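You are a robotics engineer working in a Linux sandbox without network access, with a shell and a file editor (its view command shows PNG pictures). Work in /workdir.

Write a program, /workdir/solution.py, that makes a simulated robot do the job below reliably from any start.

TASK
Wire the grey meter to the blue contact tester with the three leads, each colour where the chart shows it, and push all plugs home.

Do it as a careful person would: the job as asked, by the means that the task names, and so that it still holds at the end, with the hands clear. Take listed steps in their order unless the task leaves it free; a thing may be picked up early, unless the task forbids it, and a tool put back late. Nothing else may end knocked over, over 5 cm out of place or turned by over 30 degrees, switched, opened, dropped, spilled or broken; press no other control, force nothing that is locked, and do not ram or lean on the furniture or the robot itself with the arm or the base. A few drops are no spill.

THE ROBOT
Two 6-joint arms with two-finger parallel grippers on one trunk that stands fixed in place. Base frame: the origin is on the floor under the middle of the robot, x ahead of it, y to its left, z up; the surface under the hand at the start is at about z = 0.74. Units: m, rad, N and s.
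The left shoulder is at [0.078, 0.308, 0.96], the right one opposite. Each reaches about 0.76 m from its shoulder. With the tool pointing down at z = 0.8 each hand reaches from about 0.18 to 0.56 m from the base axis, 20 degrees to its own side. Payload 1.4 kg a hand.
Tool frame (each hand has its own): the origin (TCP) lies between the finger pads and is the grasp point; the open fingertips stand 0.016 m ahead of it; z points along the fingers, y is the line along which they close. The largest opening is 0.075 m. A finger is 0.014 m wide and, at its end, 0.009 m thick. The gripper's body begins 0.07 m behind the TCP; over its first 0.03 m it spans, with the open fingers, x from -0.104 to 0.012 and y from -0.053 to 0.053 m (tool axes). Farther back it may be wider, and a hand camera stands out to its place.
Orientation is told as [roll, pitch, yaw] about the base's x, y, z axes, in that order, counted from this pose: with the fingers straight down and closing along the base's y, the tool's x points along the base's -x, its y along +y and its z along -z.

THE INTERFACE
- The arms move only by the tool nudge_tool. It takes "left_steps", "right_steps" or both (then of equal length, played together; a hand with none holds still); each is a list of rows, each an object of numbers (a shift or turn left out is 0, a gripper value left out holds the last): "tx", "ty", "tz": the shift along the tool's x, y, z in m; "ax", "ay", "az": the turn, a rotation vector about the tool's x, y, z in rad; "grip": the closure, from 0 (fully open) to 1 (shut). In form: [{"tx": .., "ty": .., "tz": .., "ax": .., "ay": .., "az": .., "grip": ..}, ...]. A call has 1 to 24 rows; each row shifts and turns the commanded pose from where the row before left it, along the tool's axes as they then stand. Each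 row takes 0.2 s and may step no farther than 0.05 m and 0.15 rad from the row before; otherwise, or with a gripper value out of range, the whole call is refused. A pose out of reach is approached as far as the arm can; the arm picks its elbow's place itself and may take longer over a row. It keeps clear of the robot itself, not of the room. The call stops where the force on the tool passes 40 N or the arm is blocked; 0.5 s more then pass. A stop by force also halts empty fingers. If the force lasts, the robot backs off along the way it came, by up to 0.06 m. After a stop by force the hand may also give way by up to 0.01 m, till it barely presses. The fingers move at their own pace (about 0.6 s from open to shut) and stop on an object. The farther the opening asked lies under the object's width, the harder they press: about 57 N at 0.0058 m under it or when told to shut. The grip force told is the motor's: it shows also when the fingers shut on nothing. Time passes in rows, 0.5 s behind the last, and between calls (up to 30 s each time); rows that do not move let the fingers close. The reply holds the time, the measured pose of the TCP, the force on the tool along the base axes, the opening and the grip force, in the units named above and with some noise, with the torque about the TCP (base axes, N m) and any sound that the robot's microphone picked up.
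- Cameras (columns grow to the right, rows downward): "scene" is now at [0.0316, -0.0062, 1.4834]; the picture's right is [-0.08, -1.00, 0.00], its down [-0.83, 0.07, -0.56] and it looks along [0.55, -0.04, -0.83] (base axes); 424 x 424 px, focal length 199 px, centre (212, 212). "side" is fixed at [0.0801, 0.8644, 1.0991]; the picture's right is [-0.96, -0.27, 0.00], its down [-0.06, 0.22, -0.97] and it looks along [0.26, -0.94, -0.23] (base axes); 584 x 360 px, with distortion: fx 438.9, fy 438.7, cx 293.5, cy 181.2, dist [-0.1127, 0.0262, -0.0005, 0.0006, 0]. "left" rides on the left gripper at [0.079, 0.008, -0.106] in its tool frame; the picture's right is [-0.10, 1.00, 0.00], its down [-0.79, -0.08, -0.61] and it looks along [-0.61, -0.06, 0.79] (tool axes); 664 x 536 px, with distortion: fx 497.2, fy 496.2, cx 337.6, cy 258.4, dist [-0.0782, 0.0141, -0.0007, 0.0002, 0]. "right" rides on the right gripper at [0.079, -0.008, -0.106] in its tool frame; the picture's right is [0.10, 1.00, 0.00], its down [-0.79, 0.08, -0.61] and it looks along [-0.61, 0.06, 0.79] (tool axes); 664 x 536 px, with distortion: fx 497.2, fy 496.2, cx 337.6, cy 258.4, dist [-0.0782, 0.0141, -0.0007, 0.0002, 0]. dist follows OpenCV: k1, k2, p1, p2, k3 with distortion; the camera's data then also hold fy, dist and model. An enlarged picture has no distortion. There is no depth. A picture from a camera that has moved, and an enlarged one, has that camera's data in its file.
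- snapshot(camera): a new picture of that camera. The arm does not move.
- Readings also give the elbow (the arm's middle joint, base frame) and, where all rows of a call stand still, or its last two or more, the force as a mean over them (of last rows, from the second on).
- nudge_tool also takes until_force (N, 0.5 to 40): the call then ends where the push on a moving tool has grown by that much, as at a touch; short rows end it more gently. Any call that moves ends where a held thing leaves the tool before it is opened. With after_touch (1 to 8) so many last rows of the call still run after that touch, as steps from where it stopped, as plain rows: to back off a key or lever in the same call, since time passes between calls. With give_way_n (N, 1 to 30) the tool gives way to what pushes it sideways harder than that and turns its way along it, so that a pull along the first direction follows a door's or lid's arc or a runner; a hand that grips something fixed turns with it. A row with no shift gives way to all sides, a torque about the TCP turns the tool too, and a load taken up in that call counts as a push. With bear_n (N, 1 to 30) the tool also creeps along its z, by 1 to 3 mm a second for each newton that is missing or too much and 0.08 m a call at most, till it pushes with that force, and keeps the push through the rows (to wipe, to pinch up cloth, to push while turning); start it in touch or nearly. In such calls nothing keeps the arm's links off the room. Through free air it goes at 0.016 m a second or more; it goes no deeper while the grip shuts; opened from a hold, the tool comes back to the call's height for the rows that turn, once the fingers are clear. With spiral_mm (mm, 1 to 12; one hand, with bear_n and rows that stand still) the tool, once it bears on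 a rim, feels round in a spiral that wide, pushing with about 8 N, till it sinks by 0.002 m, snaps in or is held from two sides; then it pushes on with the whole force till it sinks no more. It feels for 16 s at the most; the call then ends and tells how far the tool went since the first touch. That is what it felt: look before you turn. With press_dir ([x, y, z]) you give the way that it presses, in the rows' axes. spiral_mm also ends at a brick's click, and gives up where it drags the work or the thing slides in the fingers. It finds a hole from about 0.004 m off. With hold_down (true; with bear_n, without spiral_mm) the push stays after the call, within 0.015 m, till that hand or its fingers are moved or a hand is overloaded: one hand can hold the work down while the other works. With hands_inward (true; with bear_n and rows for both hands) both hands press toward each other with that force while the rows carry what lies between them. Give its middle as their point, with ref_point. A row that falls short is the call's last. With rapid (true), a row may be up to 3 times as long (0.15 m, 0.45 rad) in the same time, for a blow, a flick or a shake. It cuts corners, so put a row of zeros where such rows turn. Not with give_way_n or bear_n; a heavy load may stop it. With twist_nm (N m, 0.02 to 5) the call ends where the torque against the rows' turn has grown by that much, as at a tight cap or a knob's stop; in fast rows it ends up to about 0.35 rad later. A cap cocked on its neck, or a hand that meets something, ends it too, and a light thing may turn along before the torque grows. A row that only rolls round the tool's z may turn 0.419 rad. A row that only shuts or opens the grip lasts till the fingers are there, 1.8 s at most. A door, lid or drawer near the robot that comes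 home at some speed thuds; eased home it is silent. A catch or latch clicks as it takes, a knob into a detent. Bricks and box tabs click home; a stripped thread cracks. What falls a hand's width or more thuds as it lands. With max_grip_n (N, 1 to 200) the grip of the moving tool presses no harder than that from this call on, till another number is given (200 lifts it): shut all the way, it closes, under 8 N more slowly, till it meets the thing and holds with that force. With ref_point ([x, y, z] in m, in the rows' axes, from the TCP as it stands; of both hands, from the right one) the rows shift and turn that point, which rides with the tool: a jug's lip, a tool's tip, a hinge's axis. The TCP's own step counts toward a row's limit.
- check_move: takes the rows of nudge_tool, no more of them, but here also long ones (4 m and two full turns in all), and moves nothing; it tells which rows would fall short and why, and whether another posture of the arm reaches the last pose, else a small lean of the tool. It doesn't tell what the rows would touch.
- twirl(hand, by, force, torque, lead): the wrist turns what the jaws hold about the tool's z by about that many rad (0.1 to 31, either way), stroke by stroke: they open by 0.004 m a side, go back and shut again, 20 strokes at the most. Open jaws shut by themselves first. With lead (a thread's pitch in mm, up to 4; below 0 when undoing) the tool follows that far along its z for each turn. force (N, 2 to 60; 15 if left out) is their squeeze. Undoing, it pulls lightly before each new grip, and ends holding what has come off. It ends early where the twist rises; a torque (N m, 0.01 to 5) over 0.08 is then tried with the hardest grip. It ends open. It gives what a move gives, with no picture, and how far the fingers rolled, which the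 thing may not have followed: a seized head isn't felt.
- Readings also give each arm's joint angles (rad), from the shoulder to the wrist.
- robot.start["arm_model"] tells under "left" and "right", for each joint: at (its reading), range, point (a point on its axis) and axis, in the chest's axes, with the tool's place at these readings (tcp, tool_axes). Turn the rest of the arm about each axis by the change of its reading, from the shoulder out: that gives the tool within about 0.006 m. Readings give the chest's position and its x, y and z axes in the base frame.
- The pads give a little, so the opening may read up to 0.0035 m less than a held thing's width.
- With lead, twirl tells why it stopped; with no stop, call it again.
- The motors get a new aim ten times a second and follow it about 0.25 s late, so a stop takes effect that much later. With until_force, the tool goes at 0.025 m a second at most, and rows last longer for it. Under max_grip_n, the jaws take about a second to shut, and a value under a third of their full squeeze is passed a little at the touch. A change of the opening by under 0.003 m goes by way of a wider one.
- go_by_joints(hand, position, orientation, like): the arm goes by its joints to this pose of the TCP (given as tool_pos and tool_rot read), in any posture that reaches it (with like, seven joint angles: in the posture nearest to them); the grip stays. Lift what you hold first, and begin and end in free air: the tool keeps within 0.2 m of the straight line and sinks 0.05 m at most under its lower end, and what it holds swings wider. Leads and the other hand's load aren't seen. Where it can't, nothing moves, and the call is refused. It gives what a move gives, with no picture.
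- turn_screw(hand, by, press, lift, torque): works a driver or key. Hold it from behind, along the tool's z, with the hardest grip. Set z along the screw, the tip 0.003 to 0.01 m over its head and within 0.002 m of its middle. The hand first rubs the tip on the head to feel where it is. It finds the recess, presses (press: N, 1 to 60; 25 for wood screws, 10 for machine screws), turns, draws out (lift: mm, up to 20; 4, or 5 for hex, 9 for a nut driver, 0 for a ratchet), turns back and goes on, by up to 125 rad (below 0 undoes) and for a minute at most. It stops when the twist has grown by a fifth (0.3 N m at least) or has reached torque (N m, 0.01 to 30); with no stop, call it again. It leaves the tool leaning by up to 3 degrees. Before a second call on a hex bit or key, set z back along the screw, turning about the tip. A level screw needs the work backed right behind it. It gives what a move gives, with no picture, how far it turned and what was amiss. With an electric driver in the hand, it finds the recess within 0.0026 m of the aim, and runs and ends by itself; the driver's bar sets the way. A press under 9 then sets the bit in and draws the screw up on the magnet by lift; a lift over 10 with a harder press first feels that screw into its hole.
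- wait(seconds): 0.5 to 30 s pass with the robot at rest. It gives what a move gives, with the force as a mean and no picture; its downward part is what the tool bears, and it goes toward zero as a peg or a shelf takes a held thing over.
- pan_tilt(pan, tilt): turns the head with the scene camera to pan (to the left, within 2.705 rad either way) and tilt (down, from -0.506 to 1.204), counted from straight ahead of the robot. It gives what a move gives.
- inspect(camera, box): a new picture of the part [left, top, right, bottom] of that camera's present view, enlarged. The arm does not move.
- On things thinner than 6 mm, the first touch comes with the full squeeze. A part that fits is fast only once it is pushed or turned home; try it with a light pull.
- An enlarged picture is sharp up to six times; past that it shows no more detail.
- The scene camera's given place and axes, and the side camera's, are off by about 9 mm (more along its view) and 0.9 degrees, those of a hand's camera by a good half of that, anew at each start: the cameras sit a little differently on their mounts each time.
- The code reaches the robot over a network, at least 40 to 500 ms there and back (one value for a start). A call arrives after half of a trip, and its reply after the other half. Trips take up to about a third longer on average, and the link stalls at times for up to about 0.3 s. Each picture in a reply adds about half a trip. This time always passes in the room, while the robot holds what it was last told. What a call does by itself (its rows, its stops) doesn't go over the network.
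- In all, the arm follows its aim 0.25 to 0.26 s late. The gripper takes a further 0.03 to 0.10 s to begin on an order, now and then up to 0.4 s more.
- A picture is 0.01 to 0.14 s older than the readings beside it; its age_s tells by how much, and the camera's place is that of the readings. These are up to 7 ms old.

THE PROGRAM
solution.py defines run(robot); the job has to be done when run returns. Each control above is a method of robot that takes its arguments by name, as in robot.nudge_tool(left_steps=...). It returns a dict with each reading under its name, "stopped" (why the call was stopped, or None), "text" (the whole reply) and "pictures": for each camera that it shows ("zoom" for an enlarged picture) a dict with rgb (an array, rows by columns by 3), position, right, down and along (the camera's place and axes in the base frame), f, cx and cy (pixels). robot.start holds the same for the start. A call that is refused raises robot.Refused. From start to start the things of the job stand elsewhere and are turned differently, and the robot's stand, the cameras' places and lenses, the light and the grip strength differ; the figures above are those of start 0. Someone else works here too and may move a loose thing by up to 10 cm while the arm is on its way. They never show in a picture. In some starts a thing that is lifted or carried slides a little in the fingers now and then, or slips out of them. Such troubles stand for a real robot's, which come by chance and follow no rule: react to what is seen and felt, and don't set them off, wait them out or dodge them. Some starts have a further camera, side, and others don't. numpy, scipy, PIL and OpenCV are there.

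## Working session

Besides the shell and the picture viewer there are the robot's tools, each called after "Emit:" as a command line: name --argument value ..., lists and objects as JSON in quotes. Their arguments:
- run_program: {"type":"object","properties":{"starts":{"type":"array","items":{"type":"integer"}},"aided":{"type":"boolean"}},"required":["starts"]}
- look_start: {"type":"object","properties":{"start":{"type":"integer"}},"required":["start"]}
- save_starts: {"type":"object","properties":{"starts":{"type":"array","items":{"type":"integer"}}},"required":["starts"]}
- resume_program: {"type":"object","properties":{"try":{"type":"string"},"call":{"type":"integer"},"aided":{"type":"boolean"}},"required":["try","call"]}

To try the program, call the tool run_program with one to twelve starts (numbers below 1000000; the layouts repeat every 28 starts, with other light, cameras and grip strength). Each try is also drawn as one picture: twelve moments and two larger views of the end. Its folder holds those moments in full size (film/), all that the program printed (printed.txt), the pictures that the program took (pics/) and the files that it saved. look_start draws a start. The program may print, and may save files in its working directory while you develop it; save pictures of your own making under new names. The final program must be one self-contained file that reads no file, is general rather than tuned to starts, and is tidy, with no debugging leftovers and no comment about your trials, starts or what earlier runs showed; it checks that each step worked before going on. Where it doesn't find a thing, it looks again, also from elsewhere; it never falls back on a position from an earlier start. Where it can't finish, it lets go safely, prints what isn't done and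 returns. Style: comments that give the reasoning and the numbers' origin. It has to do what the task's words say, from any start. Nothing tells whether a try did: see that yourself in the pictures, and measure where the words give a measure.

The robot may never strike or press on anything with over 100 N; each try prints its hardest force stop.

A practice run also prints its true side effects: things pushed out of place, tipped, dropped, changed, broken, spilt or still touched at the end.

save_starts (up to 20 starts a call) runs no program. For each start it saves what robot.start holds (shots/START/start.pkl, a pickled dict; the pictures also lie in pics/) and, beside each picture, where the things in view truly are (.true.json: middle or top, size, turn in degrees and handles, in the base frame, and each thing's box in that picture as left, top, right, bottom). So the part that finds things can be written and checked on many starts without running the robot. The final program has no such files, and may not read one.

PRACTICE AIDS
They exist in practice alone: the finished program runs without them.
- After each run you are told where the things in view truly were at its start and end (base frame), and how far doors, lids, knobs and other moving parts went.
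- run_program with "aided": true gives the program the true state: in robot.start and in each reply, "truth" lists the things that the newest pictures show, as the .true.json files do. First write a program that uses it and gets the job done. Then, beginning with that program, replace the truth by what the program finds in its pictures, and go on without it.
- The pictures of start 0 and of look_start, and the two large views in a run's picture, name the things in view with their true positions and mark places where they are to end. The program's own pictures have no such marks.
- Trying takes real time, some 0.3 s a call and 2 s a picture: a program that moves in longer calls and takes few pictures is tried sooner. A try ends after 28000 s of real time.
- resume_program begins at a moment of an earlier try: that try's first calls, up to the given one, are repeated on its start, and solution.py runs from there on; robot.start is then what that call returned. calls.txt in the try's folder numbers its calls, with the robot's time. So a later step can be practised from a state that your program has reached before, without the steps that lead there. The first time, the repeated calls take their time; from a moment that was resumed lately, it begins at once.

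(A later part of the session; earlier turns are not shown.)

```bash
cd /workdir && cat src/40_plugs.py
```

```text
# ---------------------------------------------------------------- seeing the plugs

def solid(rings, sides, longest=3 * MM):
    """Corners and edges of a convex prism with these (x, half width) rings. The edges are cut into pieces
    no longer than this, each given by its two ends and the outward normals of its two faces."""
    angles = (np.arange(sides) + 0.5) * 2 * np.pi / sides
    circle = np.c_[0 * angles, np.cos(angles), np.sin(angles)] / np.cos(np.pi / sides)
    corners = np.array([circle * half + [x, 0, 0] for x, half in rings])
    after = np.roll(corners, -1, axis=1)
    normals = unit(np.cross(corners[1:] - corners[:-1], after[:-1] - corners[:-1]))
    ends = np.tile([[[1.0, 0, 0]]], (1, sides, 1))
    faces = np.concatenate([ends, normals, -ends])
    round_edges = np.stack([corners, after, faces[:-1], faces[1:]], 2)
    long_edges = np.stack([corners[:-1], corners[1:], normals, np.roll(normals, 1, axis=1)], 2)
    pieces = []
    for start, end, *sides in np.concatenate([round_edges, long_edges]).reshape(-1, 4, 3):
        cuts = np.linspace(start, end, int(np.linalg.norm(end - start) / longest) + 2)
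        pieces += [[a, b, *sides] for a, b in zip(cuts[:-1], cuts[1:])]
    return corners.reshape(-1, 3), np.array(pieces)


REAR = -BODY - BEVEL
BODY_RINGS = [(0, FLAT), (-BODY, FLAT), (REAR, BEVEL_FLAT)]
BODY_CORNERS, BODY_EDGES = solid(BODY_RINGS, 8)
TAIL_CORNERS, TAIL_EDGES = solid([(REAR, TAIL_RADII[0]), (REAR - TAIL, TAIL_RADII[1])], 16)
LEAD_CORNERS, _ = solid([(REAR - TAIL, CABLE), (REAR - TAIL - 10 * MM, CABLE)], 8)
EDGES = np.concatenate([BODY_EDGES, TAIL_EDGES])
OF_BODY = np.arange(len(EDGES)) < len(BODY_EDGES)
FINE_EDGES = np.concatenate([solid(BODY_RINGS, 8, 1.5 * MM)[1], TAIL_EDGES])
ALONG = np.arange(-65, 15) * MM       # places along a plug, from its lead to the tip of its pin


def hull_mask(shape, *point_sets):
    mask = np.zeros(shape, np.uint8)
    for points in point_sets:
        cv2.fillConvexPoly(mask, cv2.convexHull(np.round(points * 8).astype(np.int32)), 1, shift=3)
    return mask


class Ground:
    """A picture thrown onto the level of the lying plugs' axes, at 1 px per mm, rows along x."""

    def __init__(self, view, middle, reach, room, arms):
        span = np.arange(-reach, reach, MM)
        self.eye = view.frame[:3, 3]
        self.points = grid(shift(middle[0], middle[1], TABLE + FLAT), 0, span, 1, span)
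        flat, self.shown = view.flatten(self.points)
        self.shown &= room.on_table(self.points) & ((self.points - self.eye) @ view.frame[:3, 2] > 0)
        for corners in room.screens(arms):
            if corners[:, 2].max() < self.eye[2] or np.all((corners - self.eye) @ view.frame[:3, 2] > 0):
                self.shown &= hull_mask(self.shown.shape, self.cells(corners)[:, ::-1]) == 0
        # Most of what lies round a plug is table.
        self.table = np.median(flat[self.shown], axis=0) if self.shown.any() else np.full(3, 128.0)
        self.match = {colour: colour_match(flat, self.table, colour) * self.shown for colour in COLOURS}
        # From afar the black lead is too thin to show its hue. It is a dark line, 3 to 9 mm wide, like nothing
        # else but the shadows close beside the other leads.
        dark = cv2.morphologyEx(-np.log((flat + 8) / (self.table + 8)).max(2), cv2.MORPH_OPEN, disc(3))
        line = np.minimum(ramp(dark, 0.3, 0.6), ramp(cv2.morphologyEx(dark, cv2.MORPH_TOPHAT, disc(9)), 0.2, 0.45))
        near = cv2.dilate(np.maximum(self.match["red"], self.match["yellow"]), disc(13))
        self.match["black"] = np.maximum(self.match["black"], line * self.shown * (near < 0.5))

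    def cells(self, points):
        """(row, column) at which the camera shows these points."""
        height = self.eye[2] - self.points[0, 0, 2]
        drop = np.maximum(self.eye[2] - points[..., 2:], height / 20)
        return (self.eye + (points - self.eye) * height / drop - self.points[0, 0])[..., :2] / MM

    def hides(self, point):
        return sample(self.shown.astype(np.float32), self.cells(point[None])[..., ::-1])[0] < 0.5

    def plugs(self, colour, headings=np.arange(0, 360, 10) * DEG, expected=()):
        """(score, frame) of what looks like a plug of this colour, best first."""
        own, found = self.match[colour], []
        # What is hidden, by another lead too, may or may not be the plug.
        hidden = np.clip(sum(self.match.values()) - own + ~self.shown, 0, 1 - own)
        layers = np.pad(np.dstack([own + 0.5 * hidden, own + 0.15 * hidden]), [(75, 75), (75, 75), (0, 0)])
        # 9 mm fit into a plug's body and not into a lead.
        seeds = [peak[:2] for peak in peaks(cv2.blur(own, (9, 9)) - cv2.blur(own, (41, 41)), 0.35, 22, 8)]
        for row, column in seeds + [self.cells(place).astype(int) for place in expected]:
            window, place = layers[row:row + 151, column:column + 151], self.points[row, column]
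            scores = [self.likeness(window, place, heading) for heading in headings]
            step, i, j = np.unravel_index(np.argmax(scores), np.shape(scores))
            frame = level(place + [(i - 15) * MM, (j - 15) * MM, 0], headings[step])
            found.append((np.max(scores), frame @ shift(BODY / 2)))
        found.sort(key=lambda plug: -plug[0])
        return [(score, frame) for i, (score, frame) in enumerate(found)
                if score > 0.45 and all(distance(frame, other) > 12 * MM for _, other in found[:i])]

    def likeness(self, window, place, heading):
        """How well a plug with this heading fits at each cell within 15 mm of the place. A plug is
        coloured over its body and tail and not beside or ahead of them, which tells it from a lead or
        a patch of that colour, and tells its front from its rear."""
        frame = level(place, heading) @ shift(BODY / 2)
        inner, outer = (sliding_window_view(window[..., i], (31, 31)) for i in (0, 1))

        def drawn(*solids):
            parts = [self.cells(apply(frame, part)) - self.cells(place) + 60 for part in solids]
            return hull_mask((121, 121), *[part[:, ::-1] for part in parts])

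        def mean(layer, mask):
            return layer[rows[::3], columns[::3]].sum(0) / max(len(rows[::3]), 1)
        body, whole = drawn(BODY_CORNERS), drawn(BODY_CORNERS, TAIL_CORNERS, LEAD_CORNERS)
        away = cv2.distanceTransform(1 - whole, cv2.DIST_L2, 3)
        border = (away > 1.5) & (away < 5.5) & (cv2.distanceTransform(1 - body, cv2.DIST_L2, 3) < 8)
        ahead = drawn(BODY_CORNERS + [14 * MM, 0, 0]) & (away > 3)
        tail = drawn(TAIL_CORNERS, LEAD_CORNERS) & (1 - body)
        fill = mean(inner, cv2.erode(body, np.ones((3, 3))))
        return np.minimum(fill, 0.75 * fill + 0.3 * mean(inner, tail)) - mean(outer, border) - 0.4 * mean(outer, ahead)

    def lead_at(self, colour, frames):
        """Of these frames, the one behind which 15 mm of lead of this colour lie; None if there is none."""
        line = np.arange(-15, 1)[:, None] * [MM, 0, 0]
        cells = self.cells(np.array([apply(frame, line) for frame in frames]))
        scores = sample(cv2.blur(self.match[colour], (3, 3)), cells[..., ::-1]).mean(1)
        return frames[scores.argmax()] if scores.max() > 0.25 else None

    def lead(self, colour, plug):
        """Frames 10 mm apart along the first 0.2 m of a plug's lead, x toward the plug."""
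        frames = [plug @ shift(REAR - TAIL, 0, CABLE - FLAT)]
        while len(frames) < 20:
            frame = self.lead_at(colour, [frames[-1] @ level([0, side * MM, 0], bend * DEG)
                                          for bend in range(-40, 41, 10) for side in (0, -2, 2)])
            if frame is None:
                break
            frames.append(frame @ shift(-10 * MM))
        return frames[1:]

    def lost_ends(self, colour):
        """Where leads of this colour run out of sight: frames as if their plugs lay just beyond."""
        rim = cv2.dilate((~self.shown).astype(np.uint8), np.ones((13, 13)))
        for row, column, _ in peaks(cv2.blur(self.match[colour], (3, 3)) * rim, 0.5, 25, 6):
            frames = [level(self.points[row, column], heading * DEG) for heading in range(0, 360, 10)]
            frames = [frame for frame in frames if self.hides(apply(frame, [20 * MM, 0, 0]))]
            frame = self.lead_at(colour, frames) if frames else None
            if frame is not None:
                yield frame @ shift(TAIL - REAR)

    def litter(self, frame, lengths, widths, but=None):
        """The share of a patch of table, with these spans (mm) in the frame, that leads and plugs cover."""
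        cells = self.cells(grid(frame, 0, np.arange(*lengths) * MM, 1, np.arange(*widths) * MM))
        return sum(sample(self.match[colour], cells[..., ::-1]).mean() for colour in COLOURS if colour != but)

    def leads_at(self, plug, colour):
        """For each place along a lying plug of this colour, from 0 to 1: whether another lead lies over it, and
        whether one lies beside it where the fingers shut."""
        def others(sides, heights):
            points = np.stack(np.broadcast_arrays(ALONG[:, None], sides * MM, heights), -1)
            cells = self.cells(apply(plug, points))[..., ::-1]
            return sum(sample(self.match[other], cells) for other in COLOURS if other != colour)
        top = np.interp(ALONG, [REAR - TAIL, REAR - MM, REAR, 0, MM], [CABLE, TAIL_RADII[0], FLAT, FLAT, CABLE])
        over = ramp(others(np.arange(-1, 2), top[:, None]).mean(1), 0.3, 0.7)
        beside = ramp(others(np.r_[-17:-6, 7:18], CABLE - FLAT).sum(1), 1, 3)
        # The grey pin would pass for a black lead, but a lead shows beside it too.
        return over * ((ALONG < -MM) | (beside[ALONG > -5 * MM].sum() > 2)), beside


def plug_marks(view, frame):
    """The pieces of edge that the camera sees of a plug at this pose: their ends in the plug's frame,
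    their normals and lengths in the picture, and which of them lie on the plug's outline."""
    eye = apply(inverse(frame), view.frame[:3, 3])
    facing = (np.einsum("eij,ej->ei", EDGES[:, 2:], eye - EDGES[:, 0]) > 0).sum(1)
    ends = view.pixels(apply(frame, EDGES[:, :2]))
    middles, normals = ends.mean(1), unit(ends[:, 1] - ends[:, 0]) @ [[0, 1], [-1, 0]]
    body, tail, lead = (view.pixels(apply(frame, part)) for part in (BODY_CORNERS, TAIL_CORNERS, LEAD_CORNERS))
    centres = np.where(OF_BODY[:, None], body.mean(0), tail.mean(0))
    normals *= np.sign(((middles - centres) * normals).sum(1, keepdims=True))

    def within(part):
        sides = ConvexHull(part).equations
        return (middles @ sides[:, :2].T + sides[:, 2]).max(1) < 1
    from_behind = eye[0] < REAR
    hidden = within(lead) | np.where(OF_BODY, within(tail) & from_behind, within(body) & (not from_behind))
    outline = (facing == 1) & ~np.where(OF_BODY, within(tail), within(body))
    # The tail is nearly round: along it only its outline shows.
    sharp = OF_BODY | (EDGES[:, 0, 0] == EDGES[:, 1, 0])
    keep = ((facing == 1) | ((facing == 2) & sharp)) & ~hidden & view.inside(middles, 6)
    return EDGES[keep, :2], normals[keep], np.linalg.norm(ends[:, 1] - ends[:, 0], axis=1)[keep], outline[keep]


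def fit_plug(view, match, frame):
    """Draw a lying plug's pose onto the edges in the picture: first its outline onto the colour's border,
    then all edges onto the steepest change nearby. Returns the pose and the share of the outline that was found."""
    slack = np.array([0.15, 0.1, 0.3, 0.03, 0.03, 0.012])     # how far the given pose is trusted: 3 rad, 3 m
    first, six = frame, np.zeros(6)
    pixel = distance(frame, view.frame) / view.focal[0]
    for reach in np.array([4, 2.5, 1.2, 0.7, 0.5, 0.4]) * MM:
        pieces, normals, _, outline = plug_marks(view, frame)
        spots = apply(frame, pieces[:, :1] + np.linspace(0.15, 0.85, 6)[:, None] * np.diff(pieces, axis=1))
        offsets = np.arange(-1.0, 1.01, 0.05) * max(reach / pixel, 2.0)
        lines = view.pixels(spots)[:, :, None] + normals[:, None, None] * offsets[:, None]
        blur = max(0.8 / (offsets[1] - offsets[0]), 1.0)
        drop = -gaussian_filter1d(sample(match, lines).mean(1), 2 * blur, order=1) * 5 * blur
        change = np.linalg.norm(gaussian_filter1d(sample(view.rgb, lines).mean(1), blur, axis=1, order=1),
                                axis=2) * 2.5 * blur
        near = np.exp(-0.5 * (offsets / offsets[-1]) ** 2)
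        if reach > 0.9 * MM:
            where, height = summit(drop * near)
            weight = np.clip(height / 0.5, 0, 1) * outline
        else:
            where, height = summit(change * near)
            weight = np.clip((height - 2) / 12, 0, 1) * np.where(outline, 1, 0.6)
        weight *= (where > 1) & (where < len(offsets) - 2)
        model = pieces.mean(1)
        target = view.pixels(apply(frame, model)) + normals * np.interp(where, np.arange(41), offsets)[:, None]
        scale = max(reach / 5 / pixel, 0.4)

        def gaps(six):
            return ((view.pixels(apply(first @ twist(six), model)) - target) * normals).sum(1)

        def misses(six):
            off = gaps(six) / scale
            return np.r_[weight * off / (1 + off ** 2) ** 0.4, six / slack]
        six = least_squares(misses, six, x_scale=[0.01] * 3 + [MM] * 3, xtol=1e-4, ftol=1e-4).x
        frame = first @ twist(six)
    found = weight * np.exp(-0.5 * (gaps(six) / max(0.15 * MM / pixel, 0.6)) ** 2)
    return frame, found[outline].mean()


def lying_plug(view, ground, colour, guess, reach, swing):
    """The pose of the plug that lies within reach (m) and swing (degrees) of the guess; None if there is none.
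    A fit finds 0.75 of the outline and more unless it went astray or leads hide the plug, and under 0.5 where
    there is no plug. Once it goes astray, the plug's size and so its height come out wrong as well."""
    middle, best = guess @ shift(-BODY / 2), (0.5, None)
    match = colour_match(view.rgb, ground.table, colour, faint=True)
    headings = heading_of(guess) + np.arange(-swing, swing + 1, 10) * DEG
    seeds = [frame for _, frame in ground.plugs(colour, headings, [middle[:3, 3]])
             if distance(frame @ shift(-BODY / 2), middle) < 1.5 * reach] + [guess]
    others = [shift(7 * MM), shift(-7 * MM), *(pose(turn([roll, 0, 0])) for roll in (0.3, -0.3)),
              shift(y=4 * MM), shift(y=-4 * MM)]
    for seed in seeds + [seeds[0] @ other for other in others]:
        frame, outline = fit_plug(view, match, seed)
        outline -= ((apply(frame, [-BODY / 2, 0, 0])[2] - TABLE - FLAT) / (36 * MM)) ** 2
        trace("see", colour, eul(frame), outline)
        if outline > best[0]:
            best = outline, level(frame[:3, 3], heading_of(frame))
        if outline > 0.75:
            break
    return best[1]


def held_marks(view, upright, roll):
    """The pieces of edge that show of a plug between the pads, rolled about its axis from this frame: their
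    middles, their lengths and outward normals in the picture, their places along the plug, and how much
    lighter than the inner face the outer one shines."""
    frame = upright @ pose(turn([roll, 0, 0]))
    ends = apply(frame, FINE_EDGES[:, :2])
    x, y, z = apply(inverse(upright), ends.mean(1)).T
    sights = unit(apply(inverse(frame), view.frame[:3, 3]) - FINE_EDGES[:, 0])
    facing = np.einsum("eij,ej->ei", FINE_EDGES[:, 2:], sights)
    ring, outline = FINE_EDGES[:, 0, 0] == FINE_EDGES[:, 1, 0], facing.min(1) < 0
    # The pads cover the sides and the lead hangs before the bottom.
    keep = (facing.max(1) > 0) & (np.abs(y) < FLAT - 0.8 * MM) & ((z > 0) | (np.abs(y) > 2.5 * MM)) \
        & (ring | outline | (x > REAR))
    middles, axis = ends[keep].mean(1), frame[:3, 3] + x[keep, None] * frame[:3, 0]
    normals = np.diff(view.pixels(ends[keep]), axis=1)[:, 0] @ [[0, 1], [-1, 0]]
    normals *= np.sign((normals * (view.pixels(middles) - view.pixels(axis))).sum(1, keepdims=True))
    # The more a face is seen edge on, the more it mirrors.
    step = np.ptp((1 - np.clip(facing, 0, 1)) ** 3, axis=1) * (ring | outline) * (x < 0.1 * MM - BODY)
    return middles, np.linalg.norm(normals, axis=1), unit(normals), x[keep], step[keep]


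def edge_field(view, sigma):
    """For each pixel: the direction of a thin edge, doubled so that dark-to-light and light-to-dark are the
    same (12 grey levels count as half an edge); and the slope of blue, which only mirroring adds to a plug."""
    down, right = np.array(np.gradient(cv2.GaussianBlur(view.rgb, (0, 0), sigma), axis=(0, 1))) * sigma * 2.5
    doubled = ((right + 1j * down) ** 2).mean(2)
    size = np.sqrt(np.abs(doubled)).astype(np.float32) + 1e-6
    thin = cv2.morphologyEx(size, cv2.MORPH_TOPHAT, disc(2 * int(2 * sigma) + 1))
    doubled *= thin / (thin + 12) / size ** 2
    slopes = np.tanh(np.dstack([right[..., 2], down[..., 2]]) / 60)
    return np.dstack([doubled.real, doubled.imag, slopes]).astype(np.float32)


def held_plug(view, guess):
    """The pose of a plug between the pads, which leave it free to slide and to pitch, and how many mm of edge
    show ahead of its shoulder. The camera sees it from behind, and its faces mirror the box, so its outline is
    of little use. First the shoulder is found, which tells place and roll; then the front edge, which tells
    the pitch; then both are refined."""
    def steps(span, step):
        return np.arange(-span, span + step / 2, step)

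    def shown(points, normals):
        seen = cv2.remap(field, view.pixels(points).astype(np.float32), None, cv2.INTER_LINEAR)
        return np.maximum((seen[..., :2] @ [1, 1j] * (normals @ [1, -1j]) ** 2).real, 0), (seen[..., 2:] * normals).sum(-1)
    pixel, pivot = distance(guess, view.frame) / view.focal[0], shift(-BODY, 0, FLAT)
    plug, roll, fits = guess, 0.0, {}
    sight = unit((guess @ pivot - view.frame)[:3, 3])
    across = unit(np.cross(sight, guess[:3, 1]))
    # Each stage: the part, the blur (mm), turns (roll, pitch, yaw; degrees) and shifts (along the line of
    # sight, sideways, up; mm) to try.
    for part, blur, turns, moves in (
            ("rear", 0.15, (np.arange(-15, 23, 7.5), [0], [0]), ([0], steps(1, 0.2), steps(7, 0.15))),
            ("rear", 0.08, (steps(4, 2), [0], [0]), (steps(6, 1), steps(0.2, 0.1), steps(0.3, 0.1))),
            ("front", 0.09, ([0], steps(21, 0.3), steps(2.4, 0.8)), ([0], [0], [0])),
            ("all", 0.06, (steps(2, 1), steps(0.3, 0.15), steps(0.4, 0.2)),
             (steps(2, 0.5), steps(0.1, 0.05), steps(0.1, 0.05)))):
        sigma, best = blur * MM / pixel, (-np.inf, None, None)
        field = edge_field(view, sigma)
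        moves = cuboid(*moves) * MM @ [sight, np.cross(across, sight), across]
        for more, pitch, yaw in cuboid(*turns) * DEG:
            upright = plug @ pivot @ pose(turn([0, pitch, yaw])) @ inverse(pivot)
            middles, lengths, normals, xs, step = held_marks(view, upright, roll + more)
            length = np.diff(view.pixels(apply(upright @ pivot, [[0, 0, 0], [BODY, 0, 0]])), axis=0)[0, 1]
            rear = xs < 0.1 * MM - BODY
            used = {"rear": rear, "front": ~rear | (xs < REAR - 0.1 * MM), "all": rear | ~rear}[part]
            used = used & (rear | (abs(length) > 5 * sigma))
            edge, slope = shown(middles[used] + moves[:, None], normals[used])
            scores = (edge - 0.05 + 2 * (part != "front") * step[used] * slope) @ lengths[used] * pixel / MM
            scores -= 0.2 * np.abs(((plug @ pivot - guess @ pivot)[:3, 3] + moves) @ sight) / MM
            # An edge of the box beyond the plug would pass for its front, if the top between were not bare.
            front, backs = used & (xs > -0.1 * MM), np.arange(4 * sigma, length - 5 * sigma, sigma) / length * BODY
            if len(backs) and front.any():
                between, _ = shown(middles[front] - backs[:, None, None] * upright[:3, 0], normals[front])
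                scores -= (between @ lengths[front]).max() * pixel / MM
            if scores.max() > best[0]:
                best = scores.max(), shift(*moves[scores.argmax()]) @ upright, roll + more
        fits[part], plug, roll = best
    return plug, fits["front"]


def covered(view, plug, colour):
    """The share of a held plug's rear end that has another hue than its own: a lead lies in front of it."""
    rear = np.vstack([BODY_CORNERS[BODY_CORNERS[:, 0] == REAR], TAIL_CORNERS])
    pixels = view.rgb[hull_mask(view.rgb.shape[:2], view.pixels(apply(plug, rear))) > 0]
    return np.mean(np.any([(colour_match(pixels, np.full(3, 128.0), hue) > 0.4) != (hue == colour)
                           for hue in ("red", "yellow")], axis=0))


def plug_shows(view, socket, colour, table):
    """How much of this colour shows where a plug in this socket has the rear half of its body."""
    points = grid(socket, 0, np.arange(-27, -11) * MM, 1, np.arange(-10, 11) * MM)
    across = colour_match(view.flatten(points)[0], table, colour).mean(0)
    return sliding_window_view(across, 9).mean(1).max()
```

```bash
cd /workdir && cat src/55_room.py; cat dev/lib.py | head -120; cat dev/wrap.py dev/logger.py
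```

```text
# ---------------------------------------------------------------- the room

def skin(*spans):
    """Points about 12 mm apart on a cuboid whose spans are given in mm."""
    lines = [np.linspace(low, high, int((high - low) / 12) + 2) for low, high in spans]
    points = np.array(list(itertools.product(*lines)))
    return points[np.any((points == points.min(0)) | (points == points.max(0)), axis=1)] * MM


# The hand in the tool frame, from the robot's description, from pictures and from where it touches. A
# finger widens in steps toward its root; its y counts from its pad.
FINGER_STEPS = [((-7, 7), (0, 9), (8.3, 14.5)), ((-34.5, 7), (0, 15), (-12.8, 8.3)),
                ((-57.4, 9), (0, 24), (-35, -12.8)), ((-94, 12), (0, 28), (-70, -35))]
LEDGE = np.array([[x, 0, -12.8] for x in range(-55, -35, 2)]) * MM      # passes close over the tester's edge
FINGER = np.vstack([skin(*spans) for spans in FINGER_STEPS] + [LEDGE])
PALM = np.vstack([skin((-104, 12), (-53, 53), (-100, -70)), skin((-77, -11), (-33, 33), (-200, -100)),
                  skin((-11, 70), (-15, 15), (-135, -105)), skin((70, 102), (-25, 25), (-131, -99))])
ARM_RADII = np.array([60, 50, 45, 45, 45, 45]) * MM       # elbow, along the forearm, wrist
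PLUG = cuboid((REAR - TAIL, PIN), (-FLAT, FLAT), (-FLAT, FLAT))


def hand_points(opening):
    finger = FINGER + [0, opening / 2, 0]
    return np.vstack([finger, finger * [1, -1, 1], PALM])


def arm_screens(hand):
    """The corners of the parts of an arm that may hide the table: the upper arm and each step of the fingers."""
    elbow, ball = hand.chain.solve([hand.read])[2][0, 0], cuboid(*[(-50 * MM, 50 * MM)] * 3)
    fingers = [(cuboid(*spans) * MM + [0, hand.opening / 2, 0]) * [1, side, 1]
               for spans in FINGER_STEPS for side in (1, -1)]
    return [np.vstack([ball + hand.chain.points[0] + 0.08 * UP, ball + elbow]), *apply(hand.pose, fingers)]


def outside(points, frame, spans):
    """How far points lie outside a cuboid (at least); below 0 inside it."""
    local, (low, high) = apply(inverse(frame), points), np.transpose(spans)
    x, y, z = np.moveaxis(np.maximum(low - local, local - high), -1, 0)
    return np.maximum(np.maximum(x, y), z)


class Room:
    """What stands where, as far as it is known, and how the arms can move in it."""

    def __init__(self, hands):
        foot = ((-0.05, 0.05), (-0.05, 0.05), (0.85, 1.0))    # what each arm stands on
        self.stand = [(np.eye(4), PLATE)] + [(shift(*hand.chain.points[0][:2]), foot) for hand in hands]
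        self.boxes, self.faces = {}, {}
        self.middle = None            # on the table between the boxes' fronts, x toward the chart
        self.wall = None
        self.front = None             # the table's front edge, along the middle's x
        self.seated = set()           # the jobs that are done
        self.rolls = {}               # for each job: by how much its plug goes in rolled about its pin

    def socket(self, job):
        return self.boxes[job.box] @ pose(turn([self.rolls.get(job, 0), 0, 0]), [0, SOCKET_Y[job.socket], 0])

    def on_table(self, points):
        """The table is 0.79 m wide, and ends just behind the boxes."""
        depth, width = apply(inverse(self.middle), points)[..., 0], apply(inverse(self.wall), points)[..., 1]
        return (depth > self.front + 8 * MM) & (depth < 0.16) & (width > 3 * MM) & (width < 0.79)

    def screens(self, hands):
        """The corners of things that hide the table behind them."""
        return [corners for hand in hands for corners in arm_screens(hand)] \
            + [box_corners(name, frame, 3 * MM) for name, frame in self.boxes.items()] \
            + [apply(self.socket(job), PLUG * 1.4) for job in self.seated] \
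            + [apply(frame, cuboid(*(np.array(spans) + [-10 * MM, 10 * MM]))) for frame, spans in self.stand]

    def obstacles(self):
        """(frame, spans) of everything that the arms have to keep off, except the table."""
        wide, high = (-2, 2), (-1, 2)
        found = self.stand + [(self.wall, (wide, (-1, 0), high)), (self.middle, ((0.18, 1), wide, high))]
        found += [(frame, box_spans(name)) for name, frame in self.boxes.items()]
        found += [(self.socket(job), ((REAR - TAIL, 0), (-FLAT, FLAT), (-FLAT, FLAT))) for job in self.seated]
        return found

    def gaps(self, points):
        return np.min([outside(points, *obstacle) for obstacle in self.obstacles()], axis=0)

    def in_sight(self, eye, point):
        return self.gaps(np.linspace(point, eye, 60)[:-6]).min() > 5 * MM

    def margins(self, hand, poses, opening, held=None):
        """For each pose: the room in the joints (rad), the gap (m) between arm and obstacles, and the
        arm's height over the table."""
        def placed(frames):
            return points @ frames[:, :3, :3].transpose(0, 2, 1) + frames[:, None, :3, 3]
        poses, points = np.asarray(poses), hand_points(opening)
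        if held is not None:
            points = np.vstack([points, apply(held, PLUG)])
        _, room, links = hand.chain.solve(hand.as_read(poses))
        # The robot keeps off its plate by its own readings, so the hand must be clear as read too.
        gap = np.min([self.gaps(placed(poses)).min(1), (self.gaps(links) - ARM_RADII).min(1),
                      outside(placed(hand.as_read(poses)), np.eye(4), PLATE).min(1) + 2 * MM], axis=0)
        return room, gap, placed(poses)[..., 2].min(1) - TABLE

    def strain(self, hand, poses, opening, least=5 * MM):
        """0 where the arm can take all these poses with ease, up to 2 where it just can, else infinite."""
        if hand.chain.solve(hand.as_read(poses))[1].min() < 0.03:
            return np.inf
        room, gap, _ = (margin.min() for margin in self.margins(hand, poses, opening))
        return np.inf if gap < least else max(1 - room / 0.2, 0) + max(1 - gap / (25 * MM), 0)

    def easiest(self, hand, stations, least):
        """The stations that the hand can take, the easiest first; among equals the earlier."""
        strains = [self.strain(hand, [station], hand.opening, least) + 0.02 * i for i, station in enumerate(stations)]
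        return [stations[i] for i in np.argsort(strains) if strains[i] < np.inf]

    def lookouts(self, hand, point, heading):
        """Poses in which the hand's camera shows this point of the table in the middle of the half of its
        picture that the fingers leave free. That is 66 degrees down when the fingers hang straight."""
        stations = []
        for swing, height, lean in itertools.product(np.array([0, 25, -25, 50, -50, 90, -90, 140, -140]) * DEG,
                                                     (0.075, 0.135), np.array([20, 0, 35]) * DEG):
            eye = leaning(lean) @ hand.mount[:3, 3]
            back = (height + eye[2]) / np.tan(66 * DEG - lean) + eye[0]
            station = level(point, heading + swing) @ pose(leaning(lean), [-back, 0, height])
            if self.in_sight((station @ hand.mount)[:3, 3], point):
                stations.append(station)
        return self.easiest(hand, stations, 12 * MM)

    def way(self, hand, goal):
        """Legs of poses from the hand to the goal: straight up, across by the joints and straight down,
        at the lowest height that keeps 30 mm off everything, or as far off as the two ends are."""
        def over(end):                # drawn in by 50 mm where the arm would be at full stretch
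            top = shift(z=max(height - end[2, 3], 0)) @ end
            stretched = height > end[2, 3] and hand.chain.solve(hand.as_read([top]))[1][0] < 0.01
            return shift(*stretched * 50 * MM * unit((hand.chain.points[0] - top[:3, 3]) * [1, 1, 0])) @ top
        best = (-np.inf, None)
        for height in TABLE + np.array([0, 0.07, 0.11, 0.15, 0.2, 0.26, 0.33]):
            tops = [over(hand.pose), over(goal)]
            angles = hand.chain.solve(hand.as_read(tops))[0]
            count = int(max(distance(*tops) / 0.03, np.ptp(angles, axis=0).max() / 0.1)) + 2
            across = np.array([hand.chain.forward(step)[0] for step in np.linspace(*angles, count)])
            across[:, :3, :3], across[:, :3, 3] = hand.tilt @ across[:, :3, :3], across[:, :3, 3] - hand.offset
            poses = [*np.linspace(hand.pose, tops[0], 6), *across, *np.linspace(tops[1], goal, 6)]
            room, gap, heights = self.margins(hand, poses, hand.opening, hand.held)
            spare = min(gap.min() - min(gap[0], gap[-1], 30 * MM), heights[6:-6].min() - 30 * MM)
            if room.min() > min(room[0], 0) - 0.001 and spare > best[0]:
                best = spare, [[tops[0]], across[1:], [goal]], gap.min() - min(gap[0], gap[-1], 3 * MM)
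                if spare > -MM:
                    break
        if best[1] is None or best[2] < -MM:
            raise Trouble(f"no free way for the {hand.side} arm")
        return best[1]

    def travel(self, hand, goal):
        """Each leg is a call of its own, because the arm cuts corners within a call."""
        for leg, step in zip(self.way(hand, goal), (25 * MM, 45 * MM, 20 * MM)):
            if len(leg) > 1 or distance(leg[0], hand.pose) > 8 * MM:
                hand.move(*leg, step=step, limit=None if hand.held is None else SNAG)


import sys,json,time,pickle,glob; sys.path.insert(0,'/workdir/dev')
from load import *
for f in sorted(glob.glob('/workdir/src/[1-9]*.py')): exec(compile(open(f).read(),f,'exec'))
def start(s): return pickle.load(open(f'/workdir/shots/{s}/start.pkl','rb'))
def things(s):
    th={}
    for c in ['scene','side','left','right']:
        for x in json.load(open(f'/workdir/shots/{s}/pics/000_{c}.true.json'))['things']:
            if 'lead' not in x['name']: th[(x['name'],tuple(np.round(x['centre'],2)))]=x
    return [x for k,x in sorted(th.items())]
def eul(T): return np.r_[(T[:3,3]*1000).round(1),Rotation.from_matrix(T[:3,:3]).as_euler('xyz',degrees=True).round(1)]
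def line3(im,v,a,b,col=(0,255,0),k=1):
    p=(v.pixels(np.linspace(a,b,12))+.5)*k-.5
    cv2.polylines(im,[np.round(p*8).astype(np.int32)],False,col,1,cv2.LINE_AA,3)
class Replay:
    """feeds logged picture replies from index i on"""
    def __init__(s,log,i): s.log=log; s.i=i; s.start=log[0][2]
    def __getattr__(s,name):
        def f(**kw):
            n,k,r,t=s.log[s.i]; s.i+=1; assert n==name,(n,name); return r
        return f
def mosaic(log,i):
    """the head mosaic that begins with the snapshot at index i"""
    view=View(log[i][2]['pictures']['scene'])
    view.rgb=cv2.resize(view.rgb,None,fx=4,fy=4)
    view.size,view.focal,view.centre=view.size*4,view.focal*4,view.centre*4+1.5
    i+=1
    while i<len(log) and log[i][0]=='inspect' and log[i][1]['camera']=='scene':
        tile=View(log[i][2]['pictures']['zoom']); scale=view.focal/tile.focal
        cv2.warpAffine(tile.rgb,np.c_[np.diag(scale),view.centre-scale*tile.centre],tuple(map(int,view.size)),view.rgb,borderMode=cv2.BORDER_TRANSPARENT); i+=1
    return view
def surveys(log): return [i for i,(n,k,r,t) in enumerate(log) if n=='snapshot' and k['camera']=='scene' and i+1<len(log) and log[i+1][0]=='inspect']
def room_of(run,log):
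    d=pickle.load(open(f'/workdir/runs/{run}/room.pkl','rb'))
    rb=Replay(log,0); hands=[Hand(rb,s) for s in('left','right')]; room=Room(hands)
    room.boxes,room.wall,room.middle,room.front=d['boxes'],d['wall'],d['middle'],d.get('front',-0.28)
    for k,v in d['faces'].items(): room.faces[k]=Face.__new__(Face); room.faces[k].__dict__=v
    return room,hands,d['head']
np.set_printoptions(suppress=True,linewidth=200,precision=2)
def trace(*a): print(*a)
RES=[]
JOBS=[Job('red','meter',0),Job('red','tester',1),Job('yellow','meter',1),Job('yellow','tester',3),Job('black','meter',3),Job('black','tester',0)]
def wiring_at(run,call,log=None):
    """the program's state at a survey that ended at this call, as far as the log tells"""
    import re
    log=log or load(run); room,hands,head=room_of(run,log)
    W=Wiring(Replay(log,0)); W.room=room; W.hands=[h for h in hands if h.side in [g.side for g in W.hands]]; W.jobs=list(JOBS); W.head_error=head
    for k in range(call+1):
        st=log[k][2].get('state')
        if 'left_opening' in log[k][2]:
            for h in hands: h.note(log[k][2])
        if st:
            h=hands[st['side']=='right']; h.tilt,h.offset,h.levelled=st['tilt'],st.get('offset',UP*st.get('sag',0)),True; h.mount=inverse(st['pose'])@st['frame']
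            if len(st['boxes'])==2: room.boxes=dict(st['boxes'])
    for l in open(f'/workdir/runs/{run}/trace.txt'):
        m=re.match(r"\[(\d+)\] PRINT The (\w+) plug has snapped into the (\w+)'s socket (\d)",l)
        if m and int(m[1])<=call: room.seated.add(Job(m[2],m[3],int(m[4])-1))
    i=max(s for s in surveys(log) if s<=call); v=mosaic(log,i); v.frame=shift(*-head)@v.frame
    W.ground=Ground(v,(room.middle@shift(-0.05))[:3,3],0.5,room,W.hands); W.note_plugs(W.ground)
    return W,log


# ---- development wrapper
import pickle,time,traceback
_R=[None]; _T=[]; RES=[]
def eul(T): return np.r_[(T[:3,3]*1000).round(1),Rotation.from_matrix(T[:3,:3]).as_euler('xyz',degrees=True).round(1)]
def trace(*a):
    s=' '.join(f'{x:.2f}' if isinstance(x,float) else str(x) for x in a)
    _T.append(f'[{len(_R[0].log)-1}] '+s)
_look=Hand.look
def _look2(self,at=None):
    import sys
    _R[0].tag=sys._getframe(1).f_code.co_name
    v=_look(self,at); _R[0].log[-1][2]['state']=dict(frame=v.frame,pose=self.pose,held=self.held,opening=self.opening,tilt=self.tilt,offset=self.offset,side=self.side,boxes=dict(_R[1].room.boxes),job=_R[2]); _R[0].tag=''; return v
Hand.look=_look2
_pick=Wiring.pick
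def _pick2(self,job,plug,plan):
    _R[2]=tuple(job); return _pick(self,job,plug,plan)
Wiring.pick=_pick2
_print=print
def print(*a): trace('PRINT',*a); _print(*[f'{x:.4f}' if isinstance(x,float) else x for x in a]) if 'has snapped' not in str(a[0]) else None
def run(robot):
    np.set_printoptions(suppress=True,linewidth=200,precision=1)
    robot=Logged(robot); W=Wiring(robot); _R[:]=[robot,W,None]; t=time.process_time()
    try: W.work()
    except Exception: _print(traceback.format_exc()[-700:])
    finally:
        _print('seated',len(W.room.seated),'cpu %.0f'%(time.process_time()-t)); robot.dump(); open('trace.txt','w').write('\n'.join(_T)+'\n')
        pickle.dump(dict(front=W.room.front,boxes=W.room.boxes,wall=W.room.wall,middle=W.room.middle,head=W.head_error,res=RES,faces={k:f.__dict__ for k,f in W.room.faces.items()}),open('room.pkl','wb'))
class Logged:
    """development only: keeps every reply"""
    def __init__(s,robot):
        s._r=robot; s.start=robot.start; s.Refused=robot.Refused; s.log=[]; s.tag=''; s._keep('start',{},robot.start)
    def _keep(s,name,kw,r):
        import cv2
        q={k:v for k,v in r.items() if k!='pictures'}
        q['pictures']={c:{**p,'rgb':cv2.imencode('.png',p['rgb'])[1]} for c,p in r.get('pictures',{}).items()}
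        s.log.append((name,kw,q,s.tag))
    def __getattr__(s,name):
        def f(**kw):
            r=getattr(s._r,name)(**kw); s._keep(name,kw,r); return r
        return f
    def dump(s):
        import pickle
        pickle.dump(s.log,open('log.pkl','wb'))
```

```bash
cd /workdir && cat tmp/k2.py; echo ------; cat tmp/k4.py; echo -----; cat tmp/k1.py; echo ----; cat tmp/t.py tmp/c.py tmp/v.py; ls runs | tail -30; df -h . | tail -1
```

```text
exec(open('/workdir/dev/lib.py').read())
import multiprocessing as mp
cv2.setNumThreads(1)
D=pickle.load(open('tmp/sees.pkl','rb'))
def obj(cls,d): o=cls.__new__(cls); o.__dict__=dict(d); return o
def ground_of(d,v):
    g=Ground.__new__(Ground); span=np.arange(-d['reach']-70*MM,d['reach']+70*MM,MM); m=apply(d['prior'],[-BODY/2,0,0])
    g.eye=v.frame[:3,3]; g.points=grid(shift(m[0],m[1],TABLE+FLAT),0,span,1,span); flat,_=v.flatten(g.points); g.shown=d['shown']; g.table=d['table']
    g.match={c:colour_match(flat,g.table,c)*g.shown for c in COLOURS}; return g
S=[]
def trace(*a): S.append(a[-1])
def job(n):
    d=D[n]; v=obj(View,d['view']); v.rgb=v.rgb.astype(np.float32); g=ground_of(d,v); S.clear(); t=time.process_time()
    p=lying_plug(v,g,d['colour'],d['prior'],d['reach'],180 if d['first'] else 20)
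    return n,max(S),len(S),None if p is None else eul(inverse(level(d['e'][:3]*MM,d['e'][5]*DEG))@p)[[0,1,2,5]],time.process_time()-t
if __name__=='__main__':
    sel=[n for n,d in enumerate(D) if (d['sc']<0.75 or n%8==0)]
    with mp.Pool(2) as P: R=P.map(job,sel)
    for n,sc,k,dd,t in R:
        if sc<0.7 or dd is None or np.abs(dd[[0,1]]).max()>1.5 or abs(dd[3])>3: print(n,D[n]['run'][4:],D[n]['i'],D[n]['colour'],D[n]['first'],'old %.2f new %.2f'%(D[n]['sc'],sc),k,dd,'%.1f'%t)
    print(len(R),np.mean([r[4] for r in R]))
------
exec(open('/workdir/dev/lib.py').read())
run=sys.argv[1]; log=load(run); room,hands,head=room_of(run,log)
ims=[];lab=[]
for i,e in eval(sys.argv[2]):
    st=log[i][2]['state']; v=View(log[i][2]['pictures']['zoom'],st['frame'])
    print(i,eul(st['pose']),'offset',st['offset']*1000,turn_of(st['tilt'])/DEG,'eye',v.frame[:3,3]*1000)
    f=pose(Rotation.from_euler('xyz',e[3:],degrees=True).as_matrix(),np.array(e[:3])*MM)
    table=np.median(v.rgb.reshape(-1,3),axis=0); m=colour_match(v.rgb,table,'black',True)
    for z in (None,725,730,735,740):
        g=f.copy()
        if z: 
            c=apply(f,[-BODY/2,0,0]); ray=c-v.frame[:3,3]; g=shift(*ray*((z*MM-c[2])/ray[2]))@level(f[:3,3],heading_of(f))
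        fr,o=fit_plug(v,m,g); print('  ',z,eul(fr),'%.2f'%o)
        if z in(None,730):
            im=v.rgb.copy(); pcs=plug_marks(v,fr)[0]
            for a,b in pcs: line3(im,v,apply(fr,a),apply(fr,b))
            px=v.pixels(apply(fr,[-18*MM,0,0])).astype(int); sl=np.s_[max(px[1]-170,0):px[1]+170,px[0]-110:px[0]+110]
            ims.append(im[sl]); lab.append(f'{i} {z}')
    ims.append(np.dstack([m*255]*3)[sl]); lab.append('m')
mont(ims,6,300,labels=lab)
-----
exec(open('/workdir/dev/lib.py').read())
import re
D=pickle.load(open('tmp/clutter.pkl','rb'))
def obj(cls,d): o=cls.__new__(cls); o.__dict__=dict(d); return o
g40=[g for db,g in plugging_grasps('tester')][0]; g45=[g for db,g in plugging_grasps('meter')][0]
ims=[];lab=[]
for n,d in enumerate(D):
    g=obj(Ground,d['ground']); p=d['plug']
    over,beside=g.leads_at(p,d['colour']); z=under_fingers(g45)
    cost=2*over[z].sum()+max(beside[z].sum()-12,0)/2
    sl=way_out(over,g45)
    if cost>0.5 or sl:
        print(n,d['run'][4:],d['i'],d['colour'],'cost %.1f over %.1f/%.1f beside %.1f slide %.0f'%(cost,over[z].sum(),over.sum(),beside[z].sum(),sl*1000),[re.sub(r'\[\d+\] (PRINT )?','',e)[:40] for e in d['ev']])
        v=obj(View,d['view']); v.rgb=v.rgb.astype(np.float32)
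        flat,_=v.flatten(grid(p,0,np.arange(35,-85,-0.5)*MM,1,np.arange(40,-40,-0.5)*MM)); flat=np.ascontiguousarray(flat)
        for x in (ALONG[z][[0,-1]]*1000): cv2.line(flat,(0,int((35-x)*2)),(12,int((35-x)*2)),(0,255,0),1)
        ims.append(flat); lab.append(f'{n} c{cost:.1f} s{sl*1000:.0f}')
mont(ims,8,170,labels=lab)
----
import sys,re
run=sys.argv[1]; a=int(sys.argv[2]) if len(sys.argv)>2 else 0; b=int(sys.argv[3]) if len(sys.argv)>3 else 10**6
skip=sys.argv[4].split(',') if len(sys.argv)>4 else ['seated','face','relax','held']
P=[]
def flush():
    if P: print(f'[{P[0][0]}] pushes {len(P)}: from {P[0][2]} to {P[-1][2]} F {P[-1][1]} {P[-1][3]}'); P.clear()
for l in open(f'/workdir/runs/{run}/trace.txt'):
    l=re.sub(r'np\.float\d+\(([^)]*)\)',r'\1',l.rstrip()); l=re.sub(r' +',' ',l).replace('[ ','[').replace("'","").replace('.0,',',').replace('.0)',')')
    m=re.match(r'\[(\d+)\] (\w+)',l)
    if not m or not a<=int(m[1])<=b: continue
    if m[2]=='push' and 'allpush' not in skip:
        q=re.match(r'\[(\d+)\] push (\S+) (\[.*?\]) (.*)',l); P.append(q.groups()); continue
    flush()
    if m[2] not in skip: print(l[:250])
flush()
exec(open('/workdir/dev/lib.py').read())
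log=pickle.load(open(f'/workdir/runs/{sys.argv[1]}/log.pkl','rb'))
for rng in sys.argv[2:]:
  a,b=map(int,rng.split('-'))
  for i in range(a,b+1):
    n,k,r,t=log[i]
    if n!='nudge_tool': print(i,n,t); continue
    s=[x for x in k if x.endswith('steps')][0][:-6]; rows=k[s+'_steps']
    print(i,s[0],len(rows),'grip %.1f'%((1-rows[0]['grip'])*75) if 'grip' in rows[0] else 'lim' if 'until_force' in k else '',(np.array(r[s+'_tool_pos'])*1000).round(1),'F',r[s+'_ft_force'],'op %.1f'%(r[s+'_opening']*1000),r[s+'_gripper_force'],(r['stopped'] or '')[:70],r.get('heard') or '')
import sys; sys.path.insert(0,'dev')
from load import *
log=load(sys.argv[1]); tags=sys.argv[2].split(','); cols=int(sys.argv[3]); w=int(sys.argv[4])
ims=[];lab=[]
for i,(n,kw,r,tag) in enumerate(log):
    if (tag in tags or 'all' in tags or str(i) in tags) and r['pictures'] and i>0:
        for c,p in r['pictures'].items(): ims.append(p['rgb']); lab.append(f'{i} {kw.get("camera")} {tag}')
print(lab)
mont(ims,cols,w,labels=lab)
011_start5
011_start6
011_start8
012_start14
013_start20
014_start14
015_start14
015_start2
015_start20
015_start3
016_start29
016_start30
016_start36
016_start44
016_start48
016_start52
017_start36
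017_start38
017_start44
017_start46
017_start47
017_start48
018_start50
018_start53
018_start54
018_start55
018_start64
018_start66
018_start75
018_start76
/dev/vda        252G  5.0G   77G   7% /
```

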